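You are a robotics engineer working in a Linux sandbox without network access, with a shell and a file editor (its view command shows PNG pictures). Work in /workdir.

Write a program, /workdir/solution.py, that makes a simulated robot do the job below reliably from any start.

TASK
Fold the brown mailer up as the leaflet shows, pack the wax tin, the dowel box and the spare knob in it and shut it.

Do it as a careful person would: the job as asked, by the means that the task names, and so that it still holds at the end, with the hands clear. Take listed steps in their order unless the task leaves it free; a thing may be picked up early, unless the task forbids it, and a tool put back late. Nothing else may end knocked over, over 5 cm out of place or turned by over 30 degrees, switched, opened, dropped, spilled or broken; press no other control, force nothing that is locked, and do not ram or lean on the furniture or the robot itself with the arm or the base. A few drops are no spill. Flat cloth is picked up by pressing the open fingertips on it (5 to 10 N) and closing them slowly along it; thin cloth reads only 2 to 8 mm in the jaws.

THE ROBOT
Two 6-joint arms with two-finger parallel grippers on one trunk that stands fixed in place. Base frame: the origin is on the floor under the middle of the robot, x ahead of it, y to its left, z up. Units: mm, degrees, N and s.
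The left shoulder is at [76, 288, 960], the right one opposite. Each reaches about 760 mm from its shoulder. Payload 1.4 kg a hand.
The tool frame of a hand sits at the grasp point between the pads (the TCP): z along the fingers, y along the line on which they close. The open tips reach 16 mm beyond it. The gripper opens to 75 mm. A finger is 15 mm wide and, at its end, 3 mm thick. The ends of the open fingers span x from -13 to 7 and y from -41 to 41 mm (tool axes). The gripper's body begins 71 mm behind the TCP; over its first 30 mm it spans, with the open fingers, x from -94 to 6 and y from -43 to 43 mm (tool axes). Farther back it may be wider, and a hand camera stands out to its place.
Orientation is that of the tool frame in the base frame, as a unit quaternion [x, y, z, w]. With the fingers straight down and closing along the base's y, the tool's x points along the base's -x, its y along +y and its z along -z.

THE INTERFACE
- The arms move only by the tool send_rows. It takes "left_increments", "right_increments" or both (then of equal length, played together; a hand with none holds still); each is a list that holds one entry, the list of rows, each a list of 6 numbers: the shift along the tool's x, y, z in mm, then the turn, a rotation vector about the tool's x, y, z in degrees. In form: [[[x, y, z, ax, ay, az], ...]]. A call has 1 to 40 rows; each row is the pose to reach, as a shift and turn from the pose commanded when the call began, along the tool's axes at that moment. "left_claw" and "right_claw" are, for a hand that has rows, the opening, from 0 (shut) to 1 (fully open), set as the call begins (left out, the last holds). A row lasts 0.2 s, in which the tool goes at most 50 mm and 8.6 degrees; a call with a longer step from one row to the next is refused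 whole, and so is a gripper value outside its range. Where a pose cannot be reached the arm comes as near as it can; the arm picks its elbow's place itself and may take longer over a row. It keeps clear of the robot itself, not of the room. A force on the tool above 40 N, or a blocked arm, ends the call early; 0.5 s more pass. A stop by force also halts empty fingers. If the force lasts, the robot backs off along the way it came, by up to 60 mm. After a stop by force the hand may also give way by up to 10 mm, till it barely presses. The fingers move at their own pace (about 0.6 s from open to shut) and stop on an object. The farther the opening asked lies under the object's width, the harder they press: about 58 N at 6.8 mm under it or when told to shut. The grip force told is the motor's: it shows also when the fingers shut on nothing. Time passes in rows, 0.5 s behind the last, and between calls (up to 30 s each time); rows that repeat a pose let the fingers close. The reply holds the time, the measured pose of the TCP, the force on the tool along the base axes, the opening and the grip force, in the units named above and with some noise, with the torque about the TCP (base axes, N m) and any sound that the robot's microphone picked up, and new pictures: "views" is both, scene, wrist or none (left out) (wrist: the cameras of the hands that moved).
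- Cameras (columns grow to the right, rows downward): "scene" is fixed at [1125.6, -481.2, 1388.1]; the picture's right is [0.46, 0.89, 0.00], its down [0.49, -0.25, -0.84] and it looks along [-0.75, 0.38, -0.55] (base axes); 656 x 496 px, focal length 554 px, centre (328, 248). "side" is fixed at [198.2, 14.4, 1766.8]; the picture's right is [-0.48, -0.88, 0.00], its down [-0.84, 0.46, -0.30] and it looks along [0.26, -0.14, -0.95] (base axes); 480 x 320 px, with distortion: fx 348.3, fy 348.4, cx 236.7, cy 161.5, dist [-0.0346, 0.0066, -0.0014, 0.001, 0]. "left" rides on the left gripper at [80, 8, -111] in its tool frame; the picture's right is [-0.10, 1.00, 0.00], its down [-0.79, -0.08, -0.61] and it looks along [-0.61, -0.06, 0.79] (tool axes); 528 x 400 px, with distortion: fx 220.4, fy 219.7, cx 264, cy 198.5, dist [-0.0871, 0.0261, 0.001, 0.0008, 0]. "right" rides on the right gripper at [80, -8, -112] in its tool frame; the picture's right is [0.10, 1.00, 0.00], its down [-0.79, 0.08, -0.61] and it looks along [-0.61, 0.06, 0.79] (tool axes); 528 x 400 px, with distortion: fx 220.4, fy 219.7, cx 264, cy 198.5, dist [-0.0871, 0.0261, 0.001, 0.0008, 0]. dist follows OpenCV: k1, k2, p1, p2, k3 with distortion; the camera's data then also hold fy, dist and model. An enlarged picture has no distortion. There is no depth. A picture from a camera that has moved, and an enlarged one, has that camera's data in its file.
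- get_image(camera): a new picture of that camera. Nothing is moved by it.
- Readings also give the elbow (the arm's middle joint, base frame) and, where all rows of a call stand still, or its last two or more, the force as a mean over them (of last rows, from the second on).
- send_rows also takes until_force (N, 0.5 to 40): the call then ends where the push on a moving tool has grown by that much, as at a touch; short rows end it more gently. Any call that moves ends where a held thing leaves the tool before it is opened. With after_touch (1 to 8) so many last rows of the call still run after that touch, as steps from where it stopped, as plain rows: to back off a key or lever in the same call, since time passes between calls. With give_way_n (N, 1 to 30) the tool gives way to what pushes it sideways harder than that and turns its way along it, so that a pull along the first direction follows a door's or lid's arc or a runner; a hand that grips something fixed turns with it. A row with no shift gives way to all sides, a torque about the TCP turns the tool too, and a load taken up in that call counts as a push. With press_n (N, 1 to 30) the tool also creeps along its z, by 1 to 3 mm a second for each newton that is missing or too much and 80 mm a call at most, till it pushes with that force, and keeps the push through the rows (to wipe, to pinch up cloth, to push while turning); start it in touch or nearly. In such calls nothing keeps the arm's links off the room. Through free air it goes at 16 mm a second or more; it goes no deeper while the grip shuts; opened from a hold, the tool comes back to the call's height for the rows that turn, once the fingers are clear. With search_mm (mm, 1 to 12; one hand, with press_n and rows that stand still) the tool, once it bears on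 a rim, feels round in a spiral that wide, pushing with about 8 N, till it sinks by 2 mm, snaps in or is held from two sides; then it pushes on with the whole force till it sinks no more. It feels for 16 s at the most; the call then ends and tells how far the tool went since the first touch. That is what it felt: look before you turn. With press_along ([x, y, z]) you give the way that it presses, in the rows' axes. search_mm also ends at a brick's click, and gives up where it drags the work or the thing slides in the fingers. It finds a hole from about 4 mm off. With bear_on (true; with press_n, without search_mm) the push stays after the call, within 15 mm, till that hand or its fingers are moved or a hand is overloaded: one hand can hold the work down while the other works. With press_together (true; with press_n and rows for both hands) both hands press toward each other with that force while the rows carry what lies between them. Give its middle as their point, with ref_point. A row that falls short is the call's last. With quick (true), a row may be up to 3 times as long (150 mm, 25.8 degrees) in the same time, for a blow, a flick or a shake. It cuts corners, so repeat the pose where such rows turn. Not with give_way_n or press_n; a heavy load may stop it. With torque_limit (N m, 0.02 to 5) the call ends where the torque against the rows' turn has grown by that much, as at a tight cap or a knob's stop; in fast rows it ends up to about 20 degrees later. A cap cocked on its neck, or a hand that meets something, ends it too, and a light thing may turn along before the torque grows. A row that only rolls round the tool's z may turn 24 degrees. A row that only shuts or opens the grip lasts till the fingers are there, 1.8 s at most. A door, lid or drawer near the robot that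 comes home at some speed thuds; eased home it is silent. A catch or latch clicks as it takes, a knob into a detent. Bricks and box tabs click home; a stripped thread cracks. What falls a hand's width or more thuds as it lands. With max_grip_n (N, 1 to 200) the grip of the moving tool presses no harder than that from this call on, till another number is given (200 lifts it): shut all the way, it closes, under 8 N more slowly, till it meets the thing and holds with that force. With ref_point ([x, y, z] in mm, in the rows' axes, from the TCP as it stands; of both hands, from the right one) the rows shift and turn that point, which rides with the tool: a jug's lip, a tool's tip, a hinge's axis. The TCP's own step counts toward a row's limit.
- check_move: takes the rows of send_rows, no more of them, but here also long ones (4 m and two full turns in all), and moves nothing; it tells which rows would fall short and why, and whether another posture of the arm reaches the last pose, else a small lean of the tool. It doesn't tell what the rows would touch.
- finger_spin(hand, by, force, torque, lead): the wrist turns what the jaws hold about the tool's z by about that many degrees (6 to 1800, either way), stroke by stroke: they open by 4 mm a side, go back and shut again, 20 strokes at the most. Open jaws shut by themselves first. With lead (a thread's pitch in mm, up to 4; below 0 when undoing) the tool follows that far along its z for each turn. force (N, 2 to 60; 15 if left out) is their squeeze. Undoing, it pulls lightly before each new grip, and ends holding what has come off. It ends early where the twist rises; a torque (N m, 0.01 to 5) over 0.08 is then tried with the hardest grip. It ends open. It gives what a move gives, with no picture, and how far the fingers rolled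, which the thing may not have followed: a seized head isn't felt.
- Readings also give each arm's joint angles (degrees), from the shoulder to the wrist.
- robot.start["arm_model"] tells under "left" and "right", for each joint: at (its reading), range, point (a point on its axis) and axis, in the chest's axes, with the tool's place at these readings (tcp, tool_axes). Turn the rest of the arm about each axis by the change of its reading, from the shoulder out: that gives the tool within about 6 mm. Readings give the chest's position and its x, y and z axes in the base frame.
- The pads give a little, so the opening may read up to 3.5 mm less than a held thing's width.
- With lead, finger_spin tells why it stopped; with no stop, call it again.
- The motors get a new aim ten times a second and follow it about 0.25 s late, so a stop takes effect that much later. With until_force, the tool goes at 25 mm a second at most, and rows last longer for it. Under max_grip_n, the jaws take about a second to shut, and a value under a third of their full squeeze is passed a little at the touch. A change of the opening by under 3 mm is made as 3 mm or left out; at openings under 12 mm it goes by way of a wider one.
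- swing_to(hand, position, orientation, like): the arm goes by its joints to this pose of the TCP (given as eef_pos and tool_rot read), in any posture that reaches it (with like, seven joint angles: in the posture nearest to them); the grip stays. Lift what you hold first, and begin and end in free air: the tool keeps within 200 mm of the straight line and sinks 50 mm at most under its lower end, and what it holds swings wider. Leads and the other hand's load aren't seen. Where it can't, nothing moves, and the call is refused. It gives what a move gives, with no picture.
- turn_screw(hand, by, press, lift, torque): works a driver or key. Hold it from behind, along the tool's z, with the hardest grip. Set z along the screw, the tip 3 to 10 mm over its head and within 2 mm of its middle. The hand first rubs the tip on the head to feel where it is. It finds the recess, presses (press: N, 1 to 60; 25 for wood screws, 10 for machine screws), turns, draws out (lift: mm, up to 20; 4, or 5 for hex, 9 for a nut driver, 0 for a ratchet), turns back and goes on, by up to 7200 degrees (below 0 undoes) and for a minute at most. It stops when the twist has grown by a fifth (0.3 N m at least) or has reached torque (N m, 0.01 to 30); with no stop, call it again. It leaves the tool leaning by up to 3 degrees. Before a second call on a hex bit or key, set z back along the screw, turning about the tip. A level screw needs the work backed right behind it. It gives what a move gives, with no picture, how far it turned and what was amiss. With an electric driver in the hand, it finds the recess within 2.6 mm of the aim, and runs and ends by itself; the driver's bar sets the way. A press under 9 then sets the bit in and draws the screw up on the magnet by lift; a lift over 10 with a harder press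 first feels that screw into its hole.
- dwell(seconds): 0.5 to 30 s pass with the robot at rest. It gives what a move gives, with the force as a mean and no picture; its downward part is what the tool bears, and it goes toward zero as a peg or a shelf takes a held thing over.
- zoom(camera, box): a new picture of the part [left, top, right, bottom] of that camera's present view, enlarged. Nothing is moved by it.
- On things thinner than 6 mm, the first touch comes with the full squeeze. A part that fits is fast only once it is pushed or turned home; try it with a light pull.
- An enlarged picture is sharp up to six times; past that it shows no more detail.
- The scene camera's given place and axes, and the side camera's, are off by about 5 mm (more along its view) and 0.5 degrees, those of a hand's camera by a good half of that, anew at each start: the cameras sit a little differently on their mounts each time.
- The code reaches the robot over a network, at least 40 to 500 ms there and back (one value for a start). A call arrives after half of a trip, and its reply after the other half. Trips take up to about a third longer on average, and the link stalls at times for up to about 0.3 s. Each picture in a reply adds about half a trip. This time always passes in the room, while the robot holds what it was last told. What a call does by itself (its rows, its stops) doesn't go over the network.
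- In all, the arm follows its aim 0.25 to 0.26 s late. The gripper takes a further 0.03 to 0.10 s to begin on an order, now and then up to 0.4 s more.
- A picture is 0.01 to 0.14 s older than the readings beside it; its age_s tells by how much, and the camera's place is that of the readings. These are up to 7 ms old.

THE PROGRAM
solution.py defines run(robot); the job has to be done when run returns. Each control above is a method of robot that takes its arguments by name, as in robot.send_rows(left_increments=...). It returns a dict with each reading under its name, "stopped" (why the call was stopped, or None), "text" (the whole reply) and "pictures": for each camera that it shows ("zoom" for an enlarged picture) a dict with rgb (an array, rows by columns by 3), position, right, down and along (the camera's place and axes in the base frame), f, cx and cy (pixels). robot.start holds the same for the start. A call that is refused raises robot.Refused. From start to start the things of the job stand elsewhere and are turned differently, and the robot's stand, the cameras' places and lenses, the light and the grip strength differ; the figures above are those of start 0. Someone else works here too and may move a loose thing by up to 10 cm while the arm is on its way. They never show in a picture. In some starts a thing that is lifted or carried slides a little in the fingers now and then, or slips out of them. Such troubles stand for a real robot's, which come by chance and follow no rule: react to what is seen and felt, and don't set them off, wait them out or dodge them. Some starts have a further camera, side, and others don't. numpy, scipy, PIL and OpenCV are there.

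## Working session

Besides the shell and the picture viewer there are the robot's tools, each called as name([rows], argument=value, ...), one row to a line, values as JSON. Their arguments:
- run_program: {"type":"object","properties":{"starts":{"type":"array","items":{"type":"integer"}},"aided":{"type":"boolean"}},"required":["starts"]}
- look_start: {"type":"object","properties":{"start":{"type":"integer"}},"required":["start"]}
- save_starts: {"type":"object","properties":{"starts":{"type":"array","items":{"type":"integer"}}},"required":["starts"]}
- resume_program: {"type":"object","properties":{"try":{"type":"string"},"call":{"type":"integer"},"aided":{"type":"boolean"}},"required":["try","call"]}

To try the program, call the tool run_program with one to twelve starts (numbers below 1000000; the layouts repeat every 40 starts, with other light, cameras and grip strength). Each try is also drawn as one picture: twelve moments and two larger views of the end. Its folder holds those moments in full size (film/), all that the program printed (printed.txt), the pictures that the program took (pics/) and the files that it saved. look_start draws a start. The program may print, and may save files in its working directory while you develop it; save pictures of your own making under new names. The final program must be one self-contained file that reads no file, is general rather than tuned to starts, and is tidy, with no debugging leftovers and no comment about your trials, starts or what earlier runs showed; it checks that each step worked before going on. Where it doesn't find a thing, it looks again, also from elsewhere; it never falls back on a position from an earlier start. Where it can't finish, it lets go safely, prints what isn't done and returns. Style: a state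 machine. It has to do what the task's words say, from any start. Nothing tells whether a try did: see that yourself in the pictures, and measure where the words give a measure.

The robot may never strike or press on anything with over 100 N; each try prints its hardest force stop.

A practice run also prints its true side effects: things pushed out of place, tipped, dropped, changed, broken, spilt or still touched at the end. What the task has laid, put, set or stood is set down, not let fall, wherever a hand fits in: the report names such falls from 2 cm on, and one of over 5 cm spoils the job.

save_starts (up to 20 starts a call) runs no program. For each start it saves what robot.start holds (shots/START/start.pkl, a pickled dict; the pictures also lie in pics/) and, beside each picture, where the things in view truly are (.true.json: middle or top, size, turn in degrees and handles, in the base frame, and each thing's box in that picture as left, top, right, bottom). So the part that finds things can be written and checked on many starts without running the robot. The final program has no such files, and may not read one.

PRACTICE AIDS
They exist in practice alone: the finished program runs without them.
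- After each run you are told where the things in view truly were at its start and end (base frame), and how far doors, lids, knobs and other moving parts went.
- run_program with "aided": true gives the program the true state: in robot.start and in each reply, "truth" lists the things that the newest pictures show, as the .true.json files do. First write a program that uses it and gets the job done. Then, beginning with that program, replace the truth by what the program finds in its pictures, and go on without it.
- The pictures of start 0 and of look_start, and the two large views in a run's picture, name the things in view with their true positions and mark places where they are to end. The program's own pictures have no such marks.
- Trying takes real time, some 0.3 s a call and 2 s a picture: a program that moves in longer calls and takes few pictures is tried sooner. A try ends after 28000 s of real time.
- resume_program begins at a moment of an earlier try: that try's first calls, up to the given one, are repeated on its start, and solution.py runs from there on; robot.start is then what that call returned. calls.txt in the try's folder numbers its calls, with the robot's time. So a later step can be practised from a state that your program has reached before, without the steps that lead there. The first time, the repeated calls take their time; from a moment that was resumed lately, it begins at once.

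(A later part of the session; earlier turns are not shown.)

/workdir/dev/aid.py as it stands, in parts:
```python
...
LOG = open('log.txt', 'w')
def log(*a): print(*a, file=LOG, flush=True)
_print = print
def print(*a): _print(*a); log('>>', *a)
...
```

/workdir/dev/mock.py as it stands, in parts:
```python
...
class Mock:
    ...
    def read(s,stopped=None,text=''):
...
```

```bash
cd /workdir && wc -l src/* solution.py dev/aid.py dev/exp.py && cat dev/mk.sh && cat dev/aid.py && cat dev/exp.py
```

```text
   369 src/10_rig.py
    85 src/20_sight.py
   307 src/22_mailer.py
    56 src/24_things.py
   133 src/26_eyes.py
   445 src/30_steps.py
   463 src/40_job.py
  1984 solution.py
   122 dev/aid.py
     3 dev/exp.py
  3967 total
cd /workdir; (cat src/*.py dev/aid.py dev/exp.py; echo "run=guard(run)") > solution.py; mkdir -p dev/old; cp dev/exp.py dev/old/exp_$(ls -d runs/* | sort -V | tail -1 | cut -c6-8)_next.py


# ================= dev overlay
import sys, pickle, os, time
np.set_printoptions(precision=1, suppress=True, linewidth=220)
LOG = open('log.txt', 'w')
def log(*a): print(*a, file=LOG, flush=True)
_print = print
def print(*a): _print(*a); log('>>', *a)
NAMES={FRONT:'front wall',BACK:'back wall',LID:'lid',TUCK:'tuck flap'}
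for _n,_s in (('right',1),('left',-1)):
    for _k,_v in ((FRONT_EAR,'front ear'),(BACK_EAR,'back ear'),(WING,'lid wing'),(OUTER,'outer wall'),(TOP,'wall top'),(INNER,'inner wall')): NAMES[_k,_s]=_n+' '+_v
SH={k:''.join(w[0] for w in v.split()) if ' ' in v else v for k,v in NAMES.items()}
class Dev:
    n = 0; truth = {}; said = {}; film = ''; verbose = True; job = None; t0 = time.time(); looks = 0; pics = []; override = True; stop = None; offset = None; shown = {}
_call, _play = Rig.call, Rig.play
def take(r):
    for t in r.get('truth') or []: Dev.truth[t['name'].replace('brown mailer ', '')] = dict(t, n=Dev.n)
def call(s, control, **k):
    r = _call(s, control, **k); Dev.n += 1; take(r)
    if control == 'send_rows':
        x = [l[:110] for l in r['text'].split('\n') if l and not l.startswith(('left_', 'right_', 'chest', 'clock', 'left joints', 'right joints', 'stops so', 'stopped'))]
        if x or r['stopped']: log('   text', Dev.n, (r['stopped'] or '')[:150], *x)
    return r
def changes():
    m = Dev.truth.get('brown mailer'); out = '%d,%d,%d' % (*m['centre'][:2], m['yaw']) if m else ''
    for k, n in NAMES.items():
        t = Dev.truth.get(n)
        if t and abs(t['now']-Dev.said.get(n, 0)) > 1.5: out += ' %s=%.0f' % (SH[k], t['now']); Dev.said[n] = t['now']
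    return out
def play(s, rows, o):
    f = sys._getframe(1); last = ''
    while f.f_code.co_name in ('move', 'go', 'grip', 'shift', 'swing', 'swing_apart', 'park', 'press_down', 'lift_off', 'back_off', 'let_go', 'take_front'): last = f.f_code.co_name; f = f.f_back
    tag = '%s.%s' % (f.f_code.co_name[:10], last)
    try: _play(s, rows, o)
    finally:
        if last not in ('swing', 'park', 'swing_apart'):
            for c in Dev.film.split(): s.call('get_image', camera=c)
            log('  .', Dev.n, tag, *['%s w%.0f e%s F%s' % (h[0], s.width(h), (s.here(h, s.goal[h].point).at-s.goal[h].at).round().astype(int), s.force(h).round().astype(int)) for h in rows[0]], changes() if Dev.film else '')
Rig.call, Rig.play = call, play
def pack_sight(s):
    return dict(camera=s.camera, picture={k: (cv2.imencode('.png', v)[1] if k == 'rgb' else v) for k, v in s.picture.items()}, tint=s.table_tint, pose=s.first, mount=tuple(s.mount))
_develop = Eyes.develop
def develop(self, camera, picture):
    s = _develop(self, camera, picture); s.picture = picture; s.first = (s.position, s.axes); s.n = Dev.n
    if not Dev.job.edge: dump('cal', dict(sight=pack_sight(s), truth=Dev.truth))
    return s
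Eyes.develop = develop
def dump(name, x):
    with open(name + '.pkl', 'ab') as f: pickle.dump(x, f)
_accept = Job.accept
def accept(job, mailer, reach):
    before, unsure, t0 = mailer.state.copy(), dict(job.unsure), time.time(); global track
    _track = track; got = []
    def tr(*a): got.append(_track(*a)); return got[0]
    track = tr
    try: ok = _accept(job, mailer, reach)
    finally: track = _track
    first = min(s.n for s in job.sights); Dev.looks += 1
    fresh = {n: t for n, t in Dev.truth.items() if t['n'] >= first}
    dump('looks', dict(k=Dev.looks, n=Dev.n, before=before, unsure=unsure, reach=reach, after=mailer.state.copy(), truth=Dev.truth, fresh=list(fresh), sights=[pack_sight(s) for s in job.sights], offset=Dev.offset))
    out = 'LOOK %d n%d t%d q%.2f %.0f,%.0f,%.1f' % (Dev.looks, Dev.n, job.rig.reading['clock'], got[0], *mailer.state[:3])
    if 'brown mailer' in fresh:
        t = fresh['brown mailer']; true = vec(*t['centre'][:2], t['yaw']); d = mailer.state[:3] - true; d[2] = wrap(d[2])
        if Dev.offset is None and ok: Dev.offset = d.copy(); out += ' offset%s' % d
        d = d - (Dev.offset if Dev.offset is not None else 0); out += ' d%s' % d
        if Dev.override and (np.abs(d).max() > 7 or not ok) and not t.get('tilt'): mailer.state[:3] -= d; out += ' POSE!'
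    for k, n in NAMES.items():
        if n in fresh:
            now = fresh[n]['now']; e = mailer[k] - now
            if abs(e) > 4 or abs(now - Dev.shown.get(k, 0)) > 3: out += ' %s=%.0f%+.0f' % (SH[k], now, e); Dev.shown[k] = now
            if Dev.override and (abs(e) > 9 or not ok): mailer[k] = now; out += '!'
        elif k in unsure or abs(mailer[k] - Dev.shown.get(k, 0)) > 3: out += ' %s~%.0f' % (SH[k], mailer[k]); Dev.shown[k] = mailer[k]
    if Dev.override and 'brown mailer' in fresh and not fresh['brown mailer'].get('tilt'): job.mailer, job.unsure, ok = mailer, {}, True; job.note_obstacles()
    log(out, '(%.0fs)' % (time.time() - t0)); return ok
Job.accept = accept
_find_thing = find_thing
def find_thing(name, sights, *a):
    p = _find_thing(name, sights, *a); t = Dev.truth.get(name)
    dump('things', dict(name=name, args=a, truth=t, sights=[pack_sight(s) for s in sights]))
    log('  thing', name, len(sights), p and '%.0f,%.0f,%.0f' % (*p.origin[:2], p.yaw), *([p.origin[:2] - t['centre'][:2] - (Dev.offset[:2] if Dev.offset is not None else 0), 'yaw%.0f' % wrap(p.yaw - t['yaw']) if name == DOWELS else ''] if p and t else [t and t['centre']])); return p
find_thing.__name__ = 'find_thing'
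STATES = 'survey calibrate clear align pry raise_front raise_back turn square_front ears square_back sides pack wings tuck shut'.split()
def snapshot(job):
    r = job.rig
    return dict(sent=r.sent, goal={h: tuple(g) for h, g in r.goal.items()}, reading={k: v for k, v in r.reading.items() if k not in ('pictures', 'text', 'truth')}, errors=job.eyes.errors, tints=job.eyes.tints, state=job.mailer.state, edge=job.edge, things={n: (*p.origin[:2], p.yaw) for n, p in job.things.items()}, packed=job.packed, unsure=job.unsure, tries=job.tries, dev=(Dev.truth, Dev.offset, Dev.looks, Dev.shown))
def wrap_state(name):
    f = getattr(Job, name)
    def g(job):
        if Dev.stop and name in Dev.stop.split(): log('stop at', name, Dev.n); dump('state', (Dev.n, name, snapshot(job))); return None
        if getattr(Dev, 'last', None) != Dev.n: dump('state', (Dev.n, name, snapshot(job))); Dev.last = Dev.n
        n = Dev.n
        try: return f(job)
        finally:
            if Dev.n > n: log('STATE %s %d..%d t%d real%d' % (name, n, Dev.n, job.rig.reading['clock'], time.time() - Dev.t0))
            if name == 'calibrate' and job.edge:
                m = job.eyes.adjust(job.mailer, job.fixes); log('cal edge', job.edge, Counter(f.mount.camera for f in job.fixes), 'miss', np.percentile(m, (50, 90, 100)))
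    g.__name__ = name; setattr(Job, name, g)
for _n in STATES:
    if hasattr(Job, _n): wrap_state(_n)
def begin(robot):
    take(robot.start); Dev.job = Job(robot); return Dev.job
def resume(robot, run, n):
    with open(f'/workdir/runs/{run}/state.pkl', 'rb') as f:
        while True:
            k, name, x = pickle.load(f)
            if k == n: break
    first = pickle.load(open(f'/workdir/runs/{run}/start.pkl', 'rb')); now = dict(robot.start); robot.start.update(first); Dev.n = n
    pickle.dump(first, open('start.pkl', 'wb'))
    job = Dev.job = Job(robot); r = job.rig; r.reading = x['reading']; r.sent, r.goal = x['sent'], {h: Aim(*g) for h, g in x['goal'].items()}
    for c, e in x['errors'].items(): job.eyes.errors[c][:] = e
    job.eyes.tints, job.mailer.state, job.edge, job.packed, job.unsure, job.tries = x['tints'], x['state'], x['edge'], x['packed'], x['unsure'], x['tries']
    job.things = {k: Place(*p) for k, p in x['things'].items()}; Dev.truth, Dev.offset, Dev.looks, Dev.shown = x['dev']; job.note_obstacles()
    job.survey = getattr(job, name); return job
def guard(f):
    def g(robot):
        if robot.start.get('clock', 1) == 0: pickle.dump(dict(robot.start), open('start.pkl', 'wb'))
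        try: f(robot)
        except Exception as e:
            import traceback; log(''.join('%s:%d ' % (t.name, t.lineno) for t in traceback.extract_tb(e.__traceback__)), repr(e))
        log('END n%d t%d real%d' % (Dev.n, Dev.job.rig.reading['clock'], time.time() - Dev.t0))
    return g
def run(robot):
    Dev.stop='pry'
    begin(robot).run()
```

```bash
cd /workdir && cat src/10_rig.py
```

```text
"""Folds a roll-end mailer from its flat blank, packs three things in it and shuts it.

Lengths are in mm, angles in degrees and forces in N. The mailer's own frame has its
origin under the middle of the base, y toward the lid and z up.
"""
import copy
import re
from collections import Counter, namedtuple

import cv2
import numpy as np
from scipy.linalg import block_diag
from scipy.ndimage import minimum_filter
from scipy.spatial.distance import cdist
from scipy.spatial.transform import Rotation

X, Y, Z = np.eye(3)
RAD = np.pi / 180
LEFT, RIGHT = HANDS = ('left', 'right')
OTHER = {LEFT: RIGHT, RIGHT: LEFT}
OUTWARD = {LEFT: 1, RIGHT: -1}
TABLE = 740.  # the height of the table's top


class Trouble(Exception):
    """A step did not come out as it should."""


# ------------------------------------------------------------------ geometry

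def vec(*parts):
    return np.array(parts, float)


def unit(v):
    return np.asarray(v, float) / np.linalg.norm(v)


def sin(degrees):
    return np.sin(degrees * RAD)


def cos(degrees):
    return np.cos(degrees * RAD)


def wrap(degrees):
    return (degrees + 180) % 360 - 180


def skew(v):
    return np.array([[0, -v[2], v[1]], [v[2], 0, -v[0]], [-v[1], v[0], 0]], float)


def spin(rotation_vector):
    """The matrix of a rotation vector given in degrees."""
    return cv2.Rodrigues(np.asarray(rotation_vector, float) * RAD)[0]


def turn_of(matrix):
    return Rotation.from_matrix(matrix).as_rotvec(degrees=True)


def upright(camera):
    """The hand with its fingers down and its camera toward that bearing."""
    return spin(camera * Z) @ np.diag([1., -1, -1])


def blend(a, b, share):
    return a[0] + (b[0] - a[0]) * share, a[1] @ spin(turn_of(a[1].T @ b[1]) * share)


class Place:
    """A frame that lies on the table."""

    def __init__(self, x, y, yaw):
        self.origin, self.yaw, self.axes = vec(x, y, TABLE), yaw, spin(yaw * Z)

    def at(self, x, y, z=0.):
        return self.origin + self.axes @ vec(x, y, z)

    def along(self, x, y, z=0.):
        return self.axes @ vec(x, y, z)

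    def local(self, points):
        return (points - self.origin) @ self.axes

    def hand(self, lean_x, lean_y, camera):
        """A hand that leans toward x, then toward y, with its camera toward that bearing."""
        return self.axes @ spin(-lean_y * X) @ spin(lean_x * Y) @ upright(camera)


# ------------------------------------------------------------------ the arms

TIP = vec(0, 0, 16)
OPEN = 75.
JOINTS = [0, 1, 3, 4, 5, 6]
STIFFNESS = vec(450, 400, 400, 11, 11, 11)  # N m per radian
BEAM = vec(-200, -435, 800), vec(165, 435, 860)  # the corners of the beam that bears the arms
FINGER_BALLS = np.array([(0, 2, 9, 8), (-12, 4, -14, 15), (-30, 6, -38, 21)])  # x, y, z and radius
HAND_BALLS = np.array([(-20, 20, -76, 32), (-20, -20, -76, 32), (-68, 20, -76, 32), (-68, -20, -76, 32),
                       (-44, 0, -125, 32), (-44, 0, -170, 34), (35, 0, -122, 12), (88, 0, -119, 24)])

# Where a point of the hand is to be, and the force that the hand is to meet there.
Aim = namedtuple('Aim', 'at axes force point', defaults=(np.zeros(3), TIP))


class Arm:
    """One arm's kinematics, and how far the real arm lies from what its motors read."""

    def __init__(self, model, chest):
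        self.home = vec(*model['at'])[JOINTS] * RAD
        self.limits = np.array(model['range'])[JOINTS] * RAD
        self.pivots = np.array(model['point'])[JOINTS] + chest
        self.shafts = np.array([unit(model['axis'][k]) for k in JOINTS])
        self.skews = [skew(shaft) for shaft in self.shafts]
        self.tcp = vec(*model['tcp']) + chest
        self.tool = Rotation.from_matrix(np.array(model['tool_axes']).T).as_matrix()
        self.errors = np.zeros(24)  # joint zeros, arm mount, sag by joint, camera mount; six of each

    def forward(self, q):
        axes, shift = np.eye(3), np.zeros(3)
        pivots, shafts = np.zeros((2, 6, 3))
        for k, (angle, cross) in enumerate(zip(q - self.home, self.skews)):
            pivots[k], shafts[k] = axes @ self.pivots[k] + shift, axes @ self.shafts[k]
            axes = axes + axes @ (np.sin(angle) * cross + (1 - np.cos(angle)) * cross @ cross)
            shift = pivots[k] - axes @ self.pivots[k]
        tcp = axes @ self.tcp + shift
        return tcp, axes @ self.tool, np.vstack([np.cross(shafts, tcp - pivots).T, shafts.T]), pivots

    def inverse(self, tcp, axes, q=None):
        """The joint angles for a pose, and the degrees that are left to the nearest limit."""
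        if q is None:
            wrist = tcp + axes @ vec(-44, 0, -166) - self.pivots[0]
            bearing = np.arctan2(wrist[1], wrist[0]) / RAD
            roll = wrap(np.arctan2(axes[1, 0], axes[0, 0]) / RAD - bearing - 180)
            q = vec(bearing * self.shafts[0, 2], 30, 90, 55, 90, roll * self.shafts[5, 2]) * RAD
        for _ in range(40):
            now, now_axes, jacobian, _ = self.forward(q)
            miss = np.r_[tcp - now, 200 * RAD * turn_of(axes @ now_axes.T)]
            if np.abs(miss).max() < .02:
                return q, min((q - self.limits[:, 0]).min(), (self.limits[:, 1] - q).min()) / RAD
            jacobian[3:] *= 200
            change = np.linalg.solve(jacobian.T @ jacobian + 4 * np.eye(6), jacobian.T @ miss)
            q = q + change * min(1, .5 / np.abs(change).max())
        return q, -99.

    def balls(self, q, width):
        """The middles and radii of balls that hold the fingers, the hand, the wrist and the forearm."""
        tcp, axes, jacobian, pivots = self.forward(q)
        finger = FINGER_BALLS + (0, width / 2, 0, 0)
        hand = np.r_[finger, finger * (1, -1, 1, 1), HAND_BALLS]
        motor = tcp + axes @ vec(-44, 0, -166) + 72 * jacobian[3:, 4]
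        forearm = np.linspace(pivots[3], pivots[2], 5)
        return np.r_[tcp + hand[:, :3] @ axes.T, [motor], forearm], np.r_[hand[:, 3], [40] * 6]

    def sensitivity(self, q):
        """How the TCP shifts and turns with each of the arm's own errors."""
        tcp, axes, jacobian, pivots = self.forward(q)
        joints = np.vstack([jacobian[:3] * RAD, jacobian[3:]])
        mount = np.eye(6)
        mount[:3, 3:] = -skew(tcp - self.pivots[0]) * RAD
        weight = tcp + axes @ vec(-30, 0, -110)
        load = (jacobian[3:].T * np.cross(weight - pivots, -Z)).sum(1) / 100
        return np.hstack([joints, mount, joints * load])

    def error(self, q):
        error = self.sensitivity(q) @ self.errors[:18]
        return error[:3], spin(error[3:])

    def command(self, tcp, axes, force, moment, q):
        """The pose to ask for, so that the hand truly comes to this one against that load."""
        q, _ = self.inverse(tcp, axes, q)
        shift, twist = self.error(q)
        tcp, axes = tcp - shift, twist.T @ axes
        q, margin = self.inverse(tcp, axes, q)
        if margin < 0:
            raise Trouble(f'a hand cannot reach {tcp.round()}')
        if force.any():
            give = self.forward(q)[2].T @ np.r_[force, moment] / 1000 / STIFFNESS
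            tcp, axes = self.forward(q - give)[:2]
        return tcp, axes, q


class Rig:
    """The robot, moved and read in true poses."""

    def __init__(self, robot):
        self.robot, self.reading = robot, robot.start
        chest = vec(*robot.start['chest position'])
        self.arms = {hand: Arm(robot.start['arm_model'][hand], chest) for hand in HANDS}
        self.sent, self.goal = {}, {}
        self.loaded = set()  # the hands that carry a thing
        self.obstacles = np.zeros((0, 3))  # points of what stands on the table
        for hand in HANDS:
            self.settle(hand)

    def call(self, control, **arguments):
        reply = getattr(self.robot, control)(**arguments)
        if 'left_eef_pos' in reply:
            self.reading = reply
        return reply

    def joints(self, hand):
        return vec(*self.reading[hand + '_joint angles'])[JOINTS] * RAD

    def width(self, hand):
        return self.reading[hand + '_gripper_width']

    def force(self, hand):
        return vec(*self.reading[hand + '_force'])

    def read_pose(self, hand, reading=None):
        reading = reading or self.reading
        return vec(*reading[hand + '_eef_pos']), Rotation.from_quat(reading[hand + '_tool_rot']).as_matrix()

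    def pose(self, hand):
        tcp, axes = self.read_pose(hand)
        shift, twist = self.arms[hand].error(self.joints(hand))
        return tcp + shift, twist @ axes

    def here(self, hand, point=TIP):
        tcp, axes = self.pose(hand)
        return Aim(tcp + axes @ point, axes, point=point)

    def settle(self, hand):
        """Takes the measured pose as the commanded one, as the robot does after a stop."""
        self.sent[hand], self.goal[hand] = self.read_pose(hand), self.here(hand)

    def postures(self, hand, aims, q=None):
        """The joint angles for each of these aims, and the least margin to a joint's limit."""
        postures, least = [], 180
        for aim in aims:
            q, margin = self.arms[hand].inverse(aim.at - aim.axes @ aim.point, aim.axes, q)
            postures.append(q)
            least = min(least, margin)
        return postures, least

    def reaches(self, hand, aims):
        return self.postures(hand, aims)[1]

    def room(self, hand, q, width, obstacles):
        """For each of the arm's balls, how far it is from the beam and from these points."""
        middles, radii = self.arms[hand].balls(q, width)
        room = np.linalg.norm(middles - np.clip(middles, *BEAM), axis=1)
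        if len(obstacles):
            room = np.minimum(room, cdist(middles, obstacles).min(1))
        return room - radii

    def line(self, hand, start, end):
        """Aims along a straight line, between which the hand turns as its joints turn most simply."""
        (first,), _ = self.postures(hand, [start])
        (last,), _ = self.postures(hand, [end])
        count = 2 + int(max(np.linalg.norm(end.at - start.at) / 40, np.abs(last - first).max() / RAD / 12))
        return [Aim(start.at + (end.at - start.at) * share, self.arms[hand].forward(first + (last - first) * share)[1],
                    point=end.point) for share in np.linspace(0, 1, count)[1:-1]] + [end]

    def route(self, hand, end, width, company=True):
        """The shortest of a few ways to the aim that keeps clear of things, or else the clearest."""
        start, other = self.here(hand, end.point), OTHER[hand]
        width = max(self.width(hand), width or 0)
        middles, radii = self.arms[other].balls(self.joints(other), self.width(other))

        def room(aims):
            postures, margin = self.postures(hand, aims, self.joints(hand) if aims[0] is start else None)
            least = np.inf if margin > 1 else -1000
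            for q in postures:
                own, sizes = self.arms[hand].balls(q, width)
                apart = (cdist(own, middles) - radii - sizes[:, None]).min() if company else np.inf
                least = min(least, self.room(hand, q, width, self.obstacles).min(), apart,
                            (own[:, 2] - sizes).min() - TABLE)
            return least

        def gates(aim):
            shifts = -80 * aim.axes[:, 2], 130 * Z, vec(0, 140 * OUTWARD[hand], 50)
            return [[]] + [[aim._replace(at=aim.at + by)] for by in shifts]

        enough, best = min(22, room([start]), room([end])) - 2, (-np.inf, None)
        choices = [[start, *first, *second, end] for first in gates(start) for second in gates(end)]
        for stops in sorted(choices, key=lambda stops: sum(
                40 + np.linalg.norm(a.at - b.at) for a, b in zip(stops, stops[1:]))):
            way = [aim for a, b in zip(stops, stops[1:]) for aim in self.line(hand, a, b)]
            best = max(best, (room([start] + way), way), key=lambda pair: pair[0])
            if best[0] > enough:
                break
        return best[1]

    def swing(self, hand, aim, width=None, hold=0):
        """Goes to the aim through free air."""
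        self.go(hand, *self.route(hand, aim, width), width=width, step=45, turn=8.2, hold=hold)

    def swing_apart(self, aims):
        """Takes the hands, opened, to aims on their own sides."""
        ways = {hand: self.route(hand, aim, None, len(aims) == 1) for hand, aim in aims.items()}
        self.move(ways, step=45, turn=8.2)
        self.move({hand: [aim] for hand, aim in aims.items()}, dict.fromkeys(aims, OPEN), hold=1, max_grip_n=200)

    def move(self, ways, widths={}, step=30, turn=6, hold=0, **options):
        """Leads each hand through its aims, both in step, and sets the jaws as it begins."""
        legs = max(map(len, ways.values()))
        ways = {hand: [self.goal[hand]] + way + way[-1:] * (legs - len(way)) for hand, way in ways.items()}
        q = {hand: self.joints(hand) for hand in ways}
        rows = []
        for leg in range(legs):
            ends, count = {}, 1
            for hand, way in ways.items():
                a, b = way[leg:leg + 2]
                start = a.at + a.axes @ (b.point - a.point)
                ends[hand] = (start, a.axes), (b.at, b.axes)
                count = max(count, np.linalg.norm(b.at - start) / step,
                            np.linalg.norm(turn_of(a.axes.T @ b.axes)) / turn)
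            for share in np.linspace(0, 1, int(np.ceil(count)) + 1)[1:]:
                rows.append({})
                for hand, way in ways.items():
                    a, b = way[leg:leg + 2]
                    at, axes = blend(*ends[hand], share)
                    force, lever = a.force + (b.force - a.force) * share, axes @ b.point
                    *rows[-1][hand], q[hand] = self.arms[hand].command(
                        at - lever, axes, force, np.cross(lever, force), q[hand])
        self.goal.update({hand: way[-1] for hand, way in ways.items()})
        options.update({hand + '_claw': float(np.clip(width / OPEN, 0, 1)) for hand, width in widths.items()})
        self.play(rows + rows[-1:] * hold, options)

    def subdivide(self, rows):
        """The rows with as many more between them as the limit on a step asks for."""
        fine = [self.sent]
        for row in rows:
            last = fine[-1]
            count = max(max(np.linalg.norm(pose[0] - last[hand][0]) / 48,
                            np.linalg.norm(turn_of(last[hand][1].T @ pose[1])) / 8.3) for hand, pose in row.items())
            fine += [{hand: blend(last[hand], pose, share) for hand, pose in row.items()}
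                     for share in np.linspace(0, 1, int(count) + 2)[1:]]
        return fine[1:]

    def play(self, rows, options):
        """Sends the rows. Card that slides out of loose jaws is no reason to give up."""
        hands = list(rows[0])
        while rows:
            rows = self.subdivide(rows)
            part, rows = rows[:40], rows[40:]
            for hand in hands:
                tcp, axes = self.sent[hand]
                options[hand + '_increments'] = [[np.r_[(row[hand][0] - tcp) @ axes,
                                                        turn_of(axes.T @ row[hand][1])].tolist() for row in part]]
            reply = self.call('send_rows', **options)
            self.sent.update(part[-1])
            slid = re.search(r'row (\d+).*left the tool', reply['stopped'] or '')
            if slid and not self.loaded & set(hands):
                self.sent.update({hand: self.read_pose(hand) for hand in hands})
                rows = part[max(0, int(slid[1]) - 1):] + rows
            elif reply['stopped'] or re.search('out of reach|passed its limit', reply['text']):
                for hand in hands:
                    self.settle(hand)
                raise Trouble(f'a move was stopped ({reply["stopped"] or "out of reach"})')

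    def go(self, hand, *aims, width=None, **options):
        self.move({hand: list(aims) or [self.goal[hand]]}, {} if width is None else {hand: width}, **options)

    def grip(self, hand, width, force=200, hold=3):
        self.go(hand, width=width, hold=hold, max_grip_n=force)

    def dwell(self, seconds):
        self.call('dwell', seconds=seconds)

    def shift(self, hand, by, **options):
        self.go(hand, self.goal[hand]._replace(at=self.goal[hand].at + by, force=np.zeros(3)), **options)

    def park(self, hand):
        self.swing(hand, Aim(vec(260, 470 * OUTWARD[hand], 930), upright(180)))
```

```bash
cd /workdir && python - <<'E'
s=open('dev/aid.py').read()
s=s.replace("def log(*a): print(*a, file=LOG, flush=True)\n_print = print\n","_print = print\ndef log(*a): _print(*a, file=LOG, flush=True)\n")
open('dev/aid.py','w').write(s)
E
sh dev/mk.sh; cat src/20_sight.py src/22_mailer.py
```

```text
# ------------------------------------------------------------------ pictures

CARD_TINT = .17  # by how much the card is browner than the table
GREY_TINT = -.12  # what is less brown than this is neither card nor table


def grid(*ranges):
    """All combinations of the values in these ranges, one in each row."""
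    return np.stack(np.meshgrid(*ranges, indexing='ij'), -1).reshape(-1, len(ranges))


def around(middle, reach, step):
    count = int(np.ceil(reach / step))
    return middle + step * np.arange(-count, count + 1)


def ramp(values, zero, one):
    return np.clip((values - zero) / (one - zero), 0, 1)


def sample(image, pixels, outside=0.):
    """The image's values at these pixels."""
    flat = pixels.reshape(-1, 2).astype(np.float32)
    rows = np.concatenate([flat, np.zeros((-len(flat) % 1024, 2), np.float32)]).reshape(-1, 1024, 2)
    values = cv2.remap(image, rows, None, cv2.INTER_LINEAR, borderValue=outside)
    return values.ravel()[:len(flat)].reshape(pixels.shape[:-1])


class Sight:
    """An undistorted picture, whose colours are told as logarithms against the table's."""

    def __init__(self, camera, picture, table_tint=None):
        self.camera, self.position = camera, vec(*picture['position'])
        self.axes = Rotation.from_matrix(np.array([picture[axis] for axis in ('right', 'down', 'along')]).T).as_matrix()
        self.lens = np.array([[picture['f'], 0, picture['cx'] - .5],
                              [0, picture.get('fy', picture['f']), picture['cy'] - .5], [0, 0, 1]])
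        rgb = cv2.undistort(np.ascontiguousarray(picture['rgb']), self.lens, vec(*picture.get('dist', [0] * 5)))
        red, green, blue = cv2.split(np.log(cv2.GaussianBlur(rgb.astype(np.float32), (0, 0), .8) + 4))
        light, red, yellow = (red + green + blue) / 3, red - green, green - blue
        tint = 1.5 * red + .5 * yellow
        self.table_tint = self.commonest_tint(tint, light) if table_tint is None else table_tint
        table = (abs(tint - self.table_tint) < .04) & (light > 3.8)
        self.light, self.red, self.yellow = (
            image - (float(np.median(image[table])) if table.any() else 0.) for image in (light, red, yellow))
        self.tint = tint - float(self.table_tint)
        self.card = np.where(self.tint > GREY_TINT, 2 * ramp(self.tint, .04, .13) - 1, np.float32(0))

    def commonest_tint(self, tint, light):
        """The table's tint: that which, together with the card's, covers most of the table."""
        pixels = self.project(grid(np.arange(320, 660, 6), np.arange(-500, 500, 6), [TABLE]))
        tints = sample(tint, pixels)[sample(light, pixels) > 3.8]
        levels = np.arange(-.1, .8, .005)[:, None]
        count = lambda level: np.exp(-((tints - level) / .025) ** 2).sum(1)
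        return levels[np.argmax(count(levels) + .7 * count(levels + CARD_TINT)), 0]

    def nudge(self, by):
        self.position, self.axes = self.position + by[:3], spin(by[3:]) @ self.axes

    def project(self, points):
        rays = (points - self.position) @ (self.axes @ self.lens.T)
        return rays[..., :2] / np.maximum(rays[..., 2:], 1e-3)

    def rays(self, pixels):
        """The lines of sight through these pixels, each 1 mm deep."""
        return np.c_[pixels, np.ones(len(pixels))] @ (self.axes @ np.linalg.inv(self.lens)).T


def sweep(evidence, xs, ys, yaws):
    """The best of these places for a thing, and its score there.

    Each piece of evidence is a sight, an image of it, points of the thing and their weights.
    """
    shifts, best = grid(xs, ys, [TABLE]).astype(np.float32), (-np.inf, None)
    for yaw in yaws:
        turn, scores = spin(yaw * Z), np.zeros(len(shifts))
        for sight, image, points, weights in evidence:
            matrix = sight.axes @ sight.lens.T
            rays = (((shifts - sight.position) @ matrix).astype(np.float32)[:, None]
                    + (points @ turn.T @ matrix).astype(np.float32))
            scores += sample(image, rays[..., :2] / np.maximum(rays[..., 2:], 1e-3)) @ weights
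        if scores.max() > best[0]:
            best = scores.max(), Place(*shifts[np.argmax(scores), :2], yaw)
    return best[1], best[0]


# ------------------------------------------------------------------ seeing the mailer

FRONT, BACK, LID, TUCK = 'front wall', 'back wall', 'lid', 'tuck flap'
FRONT_EAR, BACK_EAR, WING, OUTER, TOP, INNER = 'front ear', 'back ear', 'wing', 'outer wall', 'wall top', 'inner wall'
Panel = namedtuple('Panel', 'parent pivot axis outline')


def cut_panels():
    """The blank's panels, each with its crease. Those that come in pairs are named with their side."""
    def both_sides(half):
        return [(x, y) for x, y in half] + [(-x, y) for x, y in half[::-1]]

    corner = [(61.3 + 22 * cos(angle), 247.2 + 22 * sin(angle)) for angle in range(0, 91, 18)]
    notch = [(11 * cos(angle), 11 * sin(angle) - 109.3) for angle in (0, 45, 80)]
    ear = [(93.4, 57.7), (143, 57.7), (145.5, 60.5), (145.5, 92), (120, 106), (93.4, 108.5)]
    wing = [(87.4, 216), (133.4, 200), (133.4, 165), (130, 152), (122, 139), (112, 125.5), (100, 115.5), (87.4, 111)]
    panels = {'base': Panel(None, None, None, both_sides([(95.7, -56), (95.7, 56)])),
              FRONT: Panel('base', -56 * Y, -X, both_sides([(93.4, -56), (93.4, -109.3)] + notch)),
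              BACK: Panel('base', 56 * Y, X, both_sides([(93.4, 56), (93.4, 110.1)])),
              LID: Panel(BACK, 110.1 * Y, X, both_sides([(87.4, 110.1), (87.4, 219.6)])),
              TUCK: Panel(LID, 219.6 * Y, X, both_sides([(83.3, 219.6)] + corner))}
    for side in (1, -1):
        for name, parent, outline in (
                (FRONT_EAR, FRONT, [(x, -y) for x, y in ear]), (BACK_EAR, BACK, ear), (WING, LID, wing),
                (OUTER, 'base', [(95.7, -56), (149.8, -56), (149.8, 56), (95.7, 56)]),
                (TOP, (OUTER, side), [(149.8, -54), (154.6, -54), (154.6, 54), (149.8, 54)]),
                (INNER, (TOP, side), [(154.6, -53.5), (207.7, -51), (207.7, 51), (154.6, 53.5)])):
            panels[name, side] = Panel(parent, side * outline[0][0] * X, -side * Y, [(side * x, y) for x, y in outline])
    return panels


class Blank:
    """The flat blank as the cameras need it: a map of its panels and points along their edges."""

    CORNER = vec(-215, -115)

    def __init__(self, spacing=7):
        self.panels = cut_panels()
        self.index = {name: k for k, name in enumerate(self.panels)}
        self.moves = np.eye(len(self.panels))  # which panel goes along with which crease
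        self.map = np.full((780, 860), -1, np.int16)
        edges = []
        for k, panel in enumerate(self.panels.values()):
            if panel.parent:
                self.moves[k] += self.moves[self.index[panel.parent]]
            outline = np.array(panel.outline, np.float32)
            cv2.fillPoly(self.map, [np.rint((outline - self.CORNER) * 2).astype(np.int32)], k)
            turning = np.sign(cv2.contourArea(outline, oriented=True))
            for start, end in zip(outline, np.roll(outline, -1, 0)):
                count, (dx, dy) = round(np.linalg.norm(end - start) / spacing), turning * unit(end - start)
                edges += [(k, *(start + (end - start) * (n + .5) / count), 0, dy, -dx, 0) for n in range(count)]
        edges = np.array(edges)
        self.owners, self.points, self.outward = edges[:, 0].astype(int), edges[:, 1:4], edges[:, 4:]

    def panel_at(self, points):
        cells = np.clip((points[..., :2] - self.CORNER) * 2 + .5, 0, (859, 779)).astype(int)
        return self.map[cells[..., 1], cells[..., 0]]


BLANK = Blank()
Edges = namedtuple('Edges', 'owners points pixels across scale bare')
SLACK = vec(1, 1, 1, .15, .15, .15)  # how far off a calibrated camera may be


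class Mailer:
    """What is known of the mailer: x, y and yaw of its base, then the angle of each crease."""

    def __init__(self):
        self.state = np.zeros(2 + len(BLANK.panels))

    def __getitem__(self, crease):
        return self.state[2 + BLANK.index[crease]]

    def __setitem__(self, crease, angle):
        self.state[2 + BLANK.index[crease]] = angle

    @property
    def box(self):
        return Place(*self.state[:3])

    @box.setter
    def box(self, place):
        self.state[:3] = *place.origin[:2], wrap(place.yaw)

    def frames(self):
        """The axes and the origin of the blank's frame, as each panel has carried it along."""
        axes, origins = [self.box.axes], [self.box.at(0, 0, .8)]
        for panel, angle in zip(list(BLANK.panels.values())[1:], self.state[3:]):
            parent, turn = BLANK.index[panel.parent], spin(panel.axis * angle)
            axes.append(axes[parent] @ turn)
            origins.append(origins[parent] + axes[parent] @ (panel.pivot - turn @ panel.pivot))
        return np.array(axes), np.array(origins)

    def points(self):
        """Points along the panels' edges and on their faces."""
        axes, origins = self.frames()
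        points, owners = np.r_[BLANK.points, BLANK.points - 25 * BLANK.outward], np.tile(BLANK.owners, 2)
        keep = np.r_[np.ones(len(BLANK.owners), bool), (BLANK.panel_at(points) == owners)[len(BLANK.owners):]]
        return (origins[owners] + np.einsum('nij,nj->ni', axes[owners], points))[keep]

    @staticmethod
    def cast(frames, eye, rays):
        """The panel that each ray meets first, or -1, and at what depth."""
        axes, origins = frames
        start, local = np.einsum('kij,ki->kj', axes, eye - origins)[:, None], rays @ axes
        depth = -start[..., 2] / (local[..., 2] + 1e-12)
        met = BLANK.panel_at(start + local * depth[..., None]) == np.arange(len(axes))[:, None]
        depth = np.where(met & (depth > 0), depth, np.inf)
        return np.where(np.isfinite(depth.min(0)), depth.argmin(0), -1), depth.min(0)

    def shadow(self, sight, spacing=20):
        """Points spread over the mailer as it looks from the sight's side, with weight 1, and around it, with -1."""
        way = unit(self.box.origin - sight.position)
        right = unit(np.cross(way, X))
        span = around(0, 320, spacing)
        eye = self.box.origin - 1e4 * way
        rays = self.box.origin + grid(span, span) @ np.array([right, np.cross(way, right)]) - eye
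        panel, depth = self.cast(self.frames(), eye, rays)
        depth = np.where(panel >= 0, depth, minimum_filter(depth.reshape(len(span), -1), 3).ravel())
        near = np.isfinite(depth)
        return eye + rays[near] * depth[near, None], np.where(panel[near] >= 0, 1., -1.)

    def edges(self, sight, frames):
        """The points on the panels' edges that the sight should show. Bare ones have no card behind them."""
        owners = BLANK.owners
        axes = frames[0][owners]
        points = frames[1][owners] + np.einsum('nij,nj->ni', axes, BLANK.points)
        outward, normal = np.einsum('nij,nj->ni', axes, BLANK.outward), axes[:, :, 2]
        pixels, toward = sight.project(points), points - sight.position
        along = sight.project(points + np.cross(normal, outward)) - pixels
        across = along[:, ::-1] * (1, -1) / (np.linalg.norm(along, axis=1, keepdims=True) + 1e-9)
        across *= np.sign(((sight.project(points + outward) - pixels) * across).sum(1, keepdims=True))
        depth = toward @ sight.axes[:, 2]
        facing = abs((toward * normal).sum(1)) / np.linalg.norm(toward, axis=1)
        seen = np.flatnonzero((depth > 40) & (facing > .15) & (pixels > 3).all(1)
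                              & (pixels < np.array(sight.tint.shape[::-1]) - 4).all(1))
        owners, points, normal, pixels, across, depth = (
            values[seen] for values in (owners, points, normal, pixels, across, depth))
        scale = sight.lens[0, 0] / depth
        probe = across * np.maximum(2, 2 * scale)[:, None]
        panel, met = self.cast(frames, sight.position, sight.rays(np.r_[pixels - probe / 2, pixels + probe]))
        (inner, outer), (inner_depth, _) = np.split(panel, 2), np.split(met, 2)
        stands_out = (outer < 0) | (abs((frames[0][outer, :, 2] * normal).sum(1)) < cos(20))
        seen = ((inner == owners) | (inner_depth > depth - 1)) & stands_out
        rim = .8 * normal * np.sign(((sight.project(points + normal) - pixels) * across).sum(1, keepdims=True))
        points = points + rim * (outer < 0)[:, None]
        return Edges(owners[seen], points[seen], sight.project(points[seen]), across[seen], scale[seen], outer[seen] < 0)


def trace(sight, edges, reach):
    """For each edge point: how far off across it the picture has its edge, how clearly, and whether it is hidden."""
    reach = int(max(2, reach * np.median(edges.scale)))
    width = max(3, reach // 3)
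    steps = np.arange(-reach - width - 1, reach + width + 2)
    along = edges.across[:, None, ::-1] * (1, -1) * max(1.5, width / 2)
    line = edges.pixels[:, None] + edges.across[:, None] * steps[:, None]
    tint, light = (sample(image, np.array([line - along, line, line + along]), -2.).mean(0)
                   for image in (sight.tint, sight.light))

    def sides(profile):
        windows = np.lib.stride_tricks.sliding_window_view(profile, width, 1).mean(2)
        return windows[:, :-width - 1], windows[:, width + 1:]

    (tint_in, tint_out), (light_in, light_out) = sides(tint), sides(light)
    robot = ((tint_out < GREY_TINT) & (light_out < -.35)) | (light_out < -1.5)
    contrast = np.where(edges.bare[:, None], (tint_in - tint_out) / CARD_TINT,
                        abs(light_in - light_out) / .2 * (tint_out > CARD_TINT / 2))
    contrast = contrast * ((tint_in > CARD_TINT / 2) & ~robot)
    before, peak, after = contrast[:, :-2], contrast[:, 1:-1], contrast[:, 2:]
    steps = np.arange(-reach, reach + 1)
    clarity = np.minimum(peak, 1) * ((peak >= before) & (peak >= after)) * np.exp(-.5 * (steps / reach) ** 2)
    best = np.arange(len(clarity)), clarity.argmax(1)
    fraction = .5 * (before - after)[best] / np.minimum((before - 2 * peak + after)[best], -1e-6)
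    hidden = (tint_in[:, 1] < GREY_TINT) | robot[:, -2]
    return steps[best[1]] + np.clip(fraction, -.5, .5), clarity[best], hidden


def agreement(mailer, sights, reach=2.5):
    """Edge by edge, how well the sights bear the mailer out (about -1 to 1), and the panel that it belongs to."""
    frames, votes, owners = mailer.frames(), [np.zeros(0)], [np.zeros(0, int)]
    for sight in sights:
        edges = mailer.edges(sight, frames)
        if len(edges.owners):
            _, clarity, hidden = trace(sight, edges, reach)
            clear = ramp(clarity, .15, .55)
            votes.append(np.where(edges.bare, 2 * clear - 1, clear - .3)[~hidden])
            owners.append(edges.owners[~hidden])
    return np.concatenate(votes), np.concatenate(owners)


def cover(mailer, sights):
    """The area of card that the mailer covers in the sights, less that of table, in square mm."""
    axes, origins = mailer.frames()
    corners = [origins[k] + np.array(panel.outline) @ axes[k, :, :2].T for k, panel in enumerate(BLANK.panels.values())]
    area = 0
    for sight in sights:
        mask = np.zeros(sight.card.shape, np.uint8)
        for outline in corners:
            cv2.fillPoly(mask, [np.clip(sight.project(outline) * 8, -2e4, 2e4).astype(np.int32)], 1, shift=3)
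        scale = sight.lens[0, 0] / np.linalg.norm(origins[0] - sight.position)
        area += cv2.mean(sight.card, mask)[0] * cv2.countNonZero(mask) / scale ** 2
    return area


def misfit(mailer, sight, reach):
    """The offsets of the edges in pixels, their weights, and how they go with the mailer's state and the camera's."""
    axes, origins = frames = mailer.frames()
    edges = mailer.edges(sight, frames)
    if not len(edges.owners):
        return np.zeros(0), np.zeros(0), np.zeros((0, len(mailer.state) + 6))
    offsets, clarity, _ = trace(sight, edges, reach)
    pull = np.stack([((sight.project(edges.points + axis) - edges.pixels) * edges.across).sum(1)
                     for axis in (X, Y, Z)], 1)
    turning = lambda pivot: np.cross(edges.points - pivot, pull) * RAD
    slopes = [pull[:, 0], pull[:, 1], turning(origins[0]) @ Z]
    for k, panel in list(enumerate(BLANK.panels.values()))[1:]:
        slopes.append(turning(origins[k] + axes[k] @ panel.pivot) @ axes[k] @ panel.axis * BLANK.moves[edges.owners, k])
    spread = np.maximum(.5, max(.5, reach / 3) * edges.scale)
    weights = ramp(clarity, .2, .7) * np.where(edges.bare, 1, .5)
    return offsets / spread, weights, np.c_[np.array(slopes).T, -pull, -turning(sight.position)] / spread[:, None]


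def fit(mailer, sights, spread, slack, reaches):
    """Draws the mailer, and the cameras as far as their slack lets them, to the edges in the sights.

    Spread is the doubt in each part of the mailer's state. Returns the information on all that was fitted.
    """
    size = len(mailer.state)
    prior = 1 / np.r_[spread, np.tile(slack, len(sights))] ** 2
    moved = np.zeros(len(prior))
    for reach in reaches:
        parts = [misfit(mailer, sight, reach) for sight in sights]
        offsets, weights, slopes = (np.concatenate(values) for values in zip(*parts))
        slopes = np.c_[slopes[:, :size], block_diag(*[part[2][:, size:] for part in parts])]
        step = np.zeros(len(prior))
        for tolerance in (4, 3, 2, 1.5, 1.5, 1.5):
            trust = weights / (1 + ((offsets - slopes @ step) / tolerance) ** 2) ** 2 / 5
            information = slopes.T @ (slopes * trust[:, None])
            step = np.linalg.solve(information + np.diag(prior), slopes.T @ (trust * offsets) - prior * moved)
        moved += step
        mailer.state += step[:size]
        for sight, by in zip(sights, step[size:].reshape(-1, 6)):
            sight.nudge(by)
    return information


def find_roughly(mailer, sights, reach, turn):
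    """Puts the mailer where, within that reach and turn, it covers the card best."""
    evidence = []
    for sight in sights:
        points, weights = mailer.shadow(sight)
        evidence.append((sight, sight.card, mailer.box.local(points), weights))
    while max(reach, 3 * turn) > 8:
        step, (x, y, yaw) = min(14, max(reach, 3 * turn) / 5), mailer.state[:3]
        mailer.box, _ = sweep(evidence, around(x, reach, step), around(y, reach, step), around(yaw, turn, step / 2))
        reach, turn = step, step / 2


def aim_roughly(mailer, sight, turn):
    """Turns the sight, by so much at most about each axis, so that the mailer covers the card best."""
    points, weights = mailer.shadow(sight, 14)
    turns = grid(*[around(0, turn, 1.5)] * 3)
    turned = sight.position + (points - sight.position) @ Rotation.from_rotvec(turns, degrees=True).as_matrix()
    sight.nudge(np.r_[0, 0, 0, turns[np.argmax(sample(sight.card, sight.project(turned)) @ weights)]])


def find_crease(mailer, sights, crease, low, high):
    """Sets the crease to the angle between low and high that the sights bear out best."""
    length = 160 if crease in (BACK, LID) else 50
    angles = np.linspace(low, high, 2 + int((high - low) * RAD * length / 4.5))
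    scores = []
    for mailer[crease] in angles:
        scores.append(agreement(mailer, sights, 3)[0].sum() + cover(mailer, sights) / 50)
    mailer[crease] = angles[np.argmax(scores)]


def find_anywhere(mailer, sights, slack):
    """Searches the table for the mailer, whose creases are known. Its outline looks alike from several sides."""
    found = []
    for yaw in range(0, 360, 60):
        trial, views = copy.deepcopy(mailer), [copy.copy(sight) for sight in sights]
        trial.box = Place(420, 0, yaw)
        find_roughly(trial, views, 280, 30)
        fit(trial, views, doubt(30, .1), slack, (16, 10, 6, 4))
        found.append((agreement(trial, views)[0].sum(), trial.box))
    mailer.box = max(found, key=lambda pair: pair[0])[1]


def doubt(place, creases):
    return np.r_[place, place, place / 3, np.full(len(BLANK.panels) - 1, creases)]


def track(mailer, sights, reach, creases):
    """Finds the mailer within that reach of where it is thought to be, and these creases within their ranges.

    Returns how well the sights then agree with it.
    """
    for reach in (reach, 15) if creases else (reach,):
        find_roughly(mailer, sights, reach, reach / 3)
        fit(mailer, sights, doubt(15, 1), SLACK, (8, 5, 3))
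        for crease, span in creases.items():
            find_crease(mailer, sights, crease, *span)
    fit(mailer, sights, doubt(10, 4), SLACK, (5, 3, 2, 2))
    votes, _ = agreement(mailer, sights)
    return votes.sum() / (len(votes) + 20)
```

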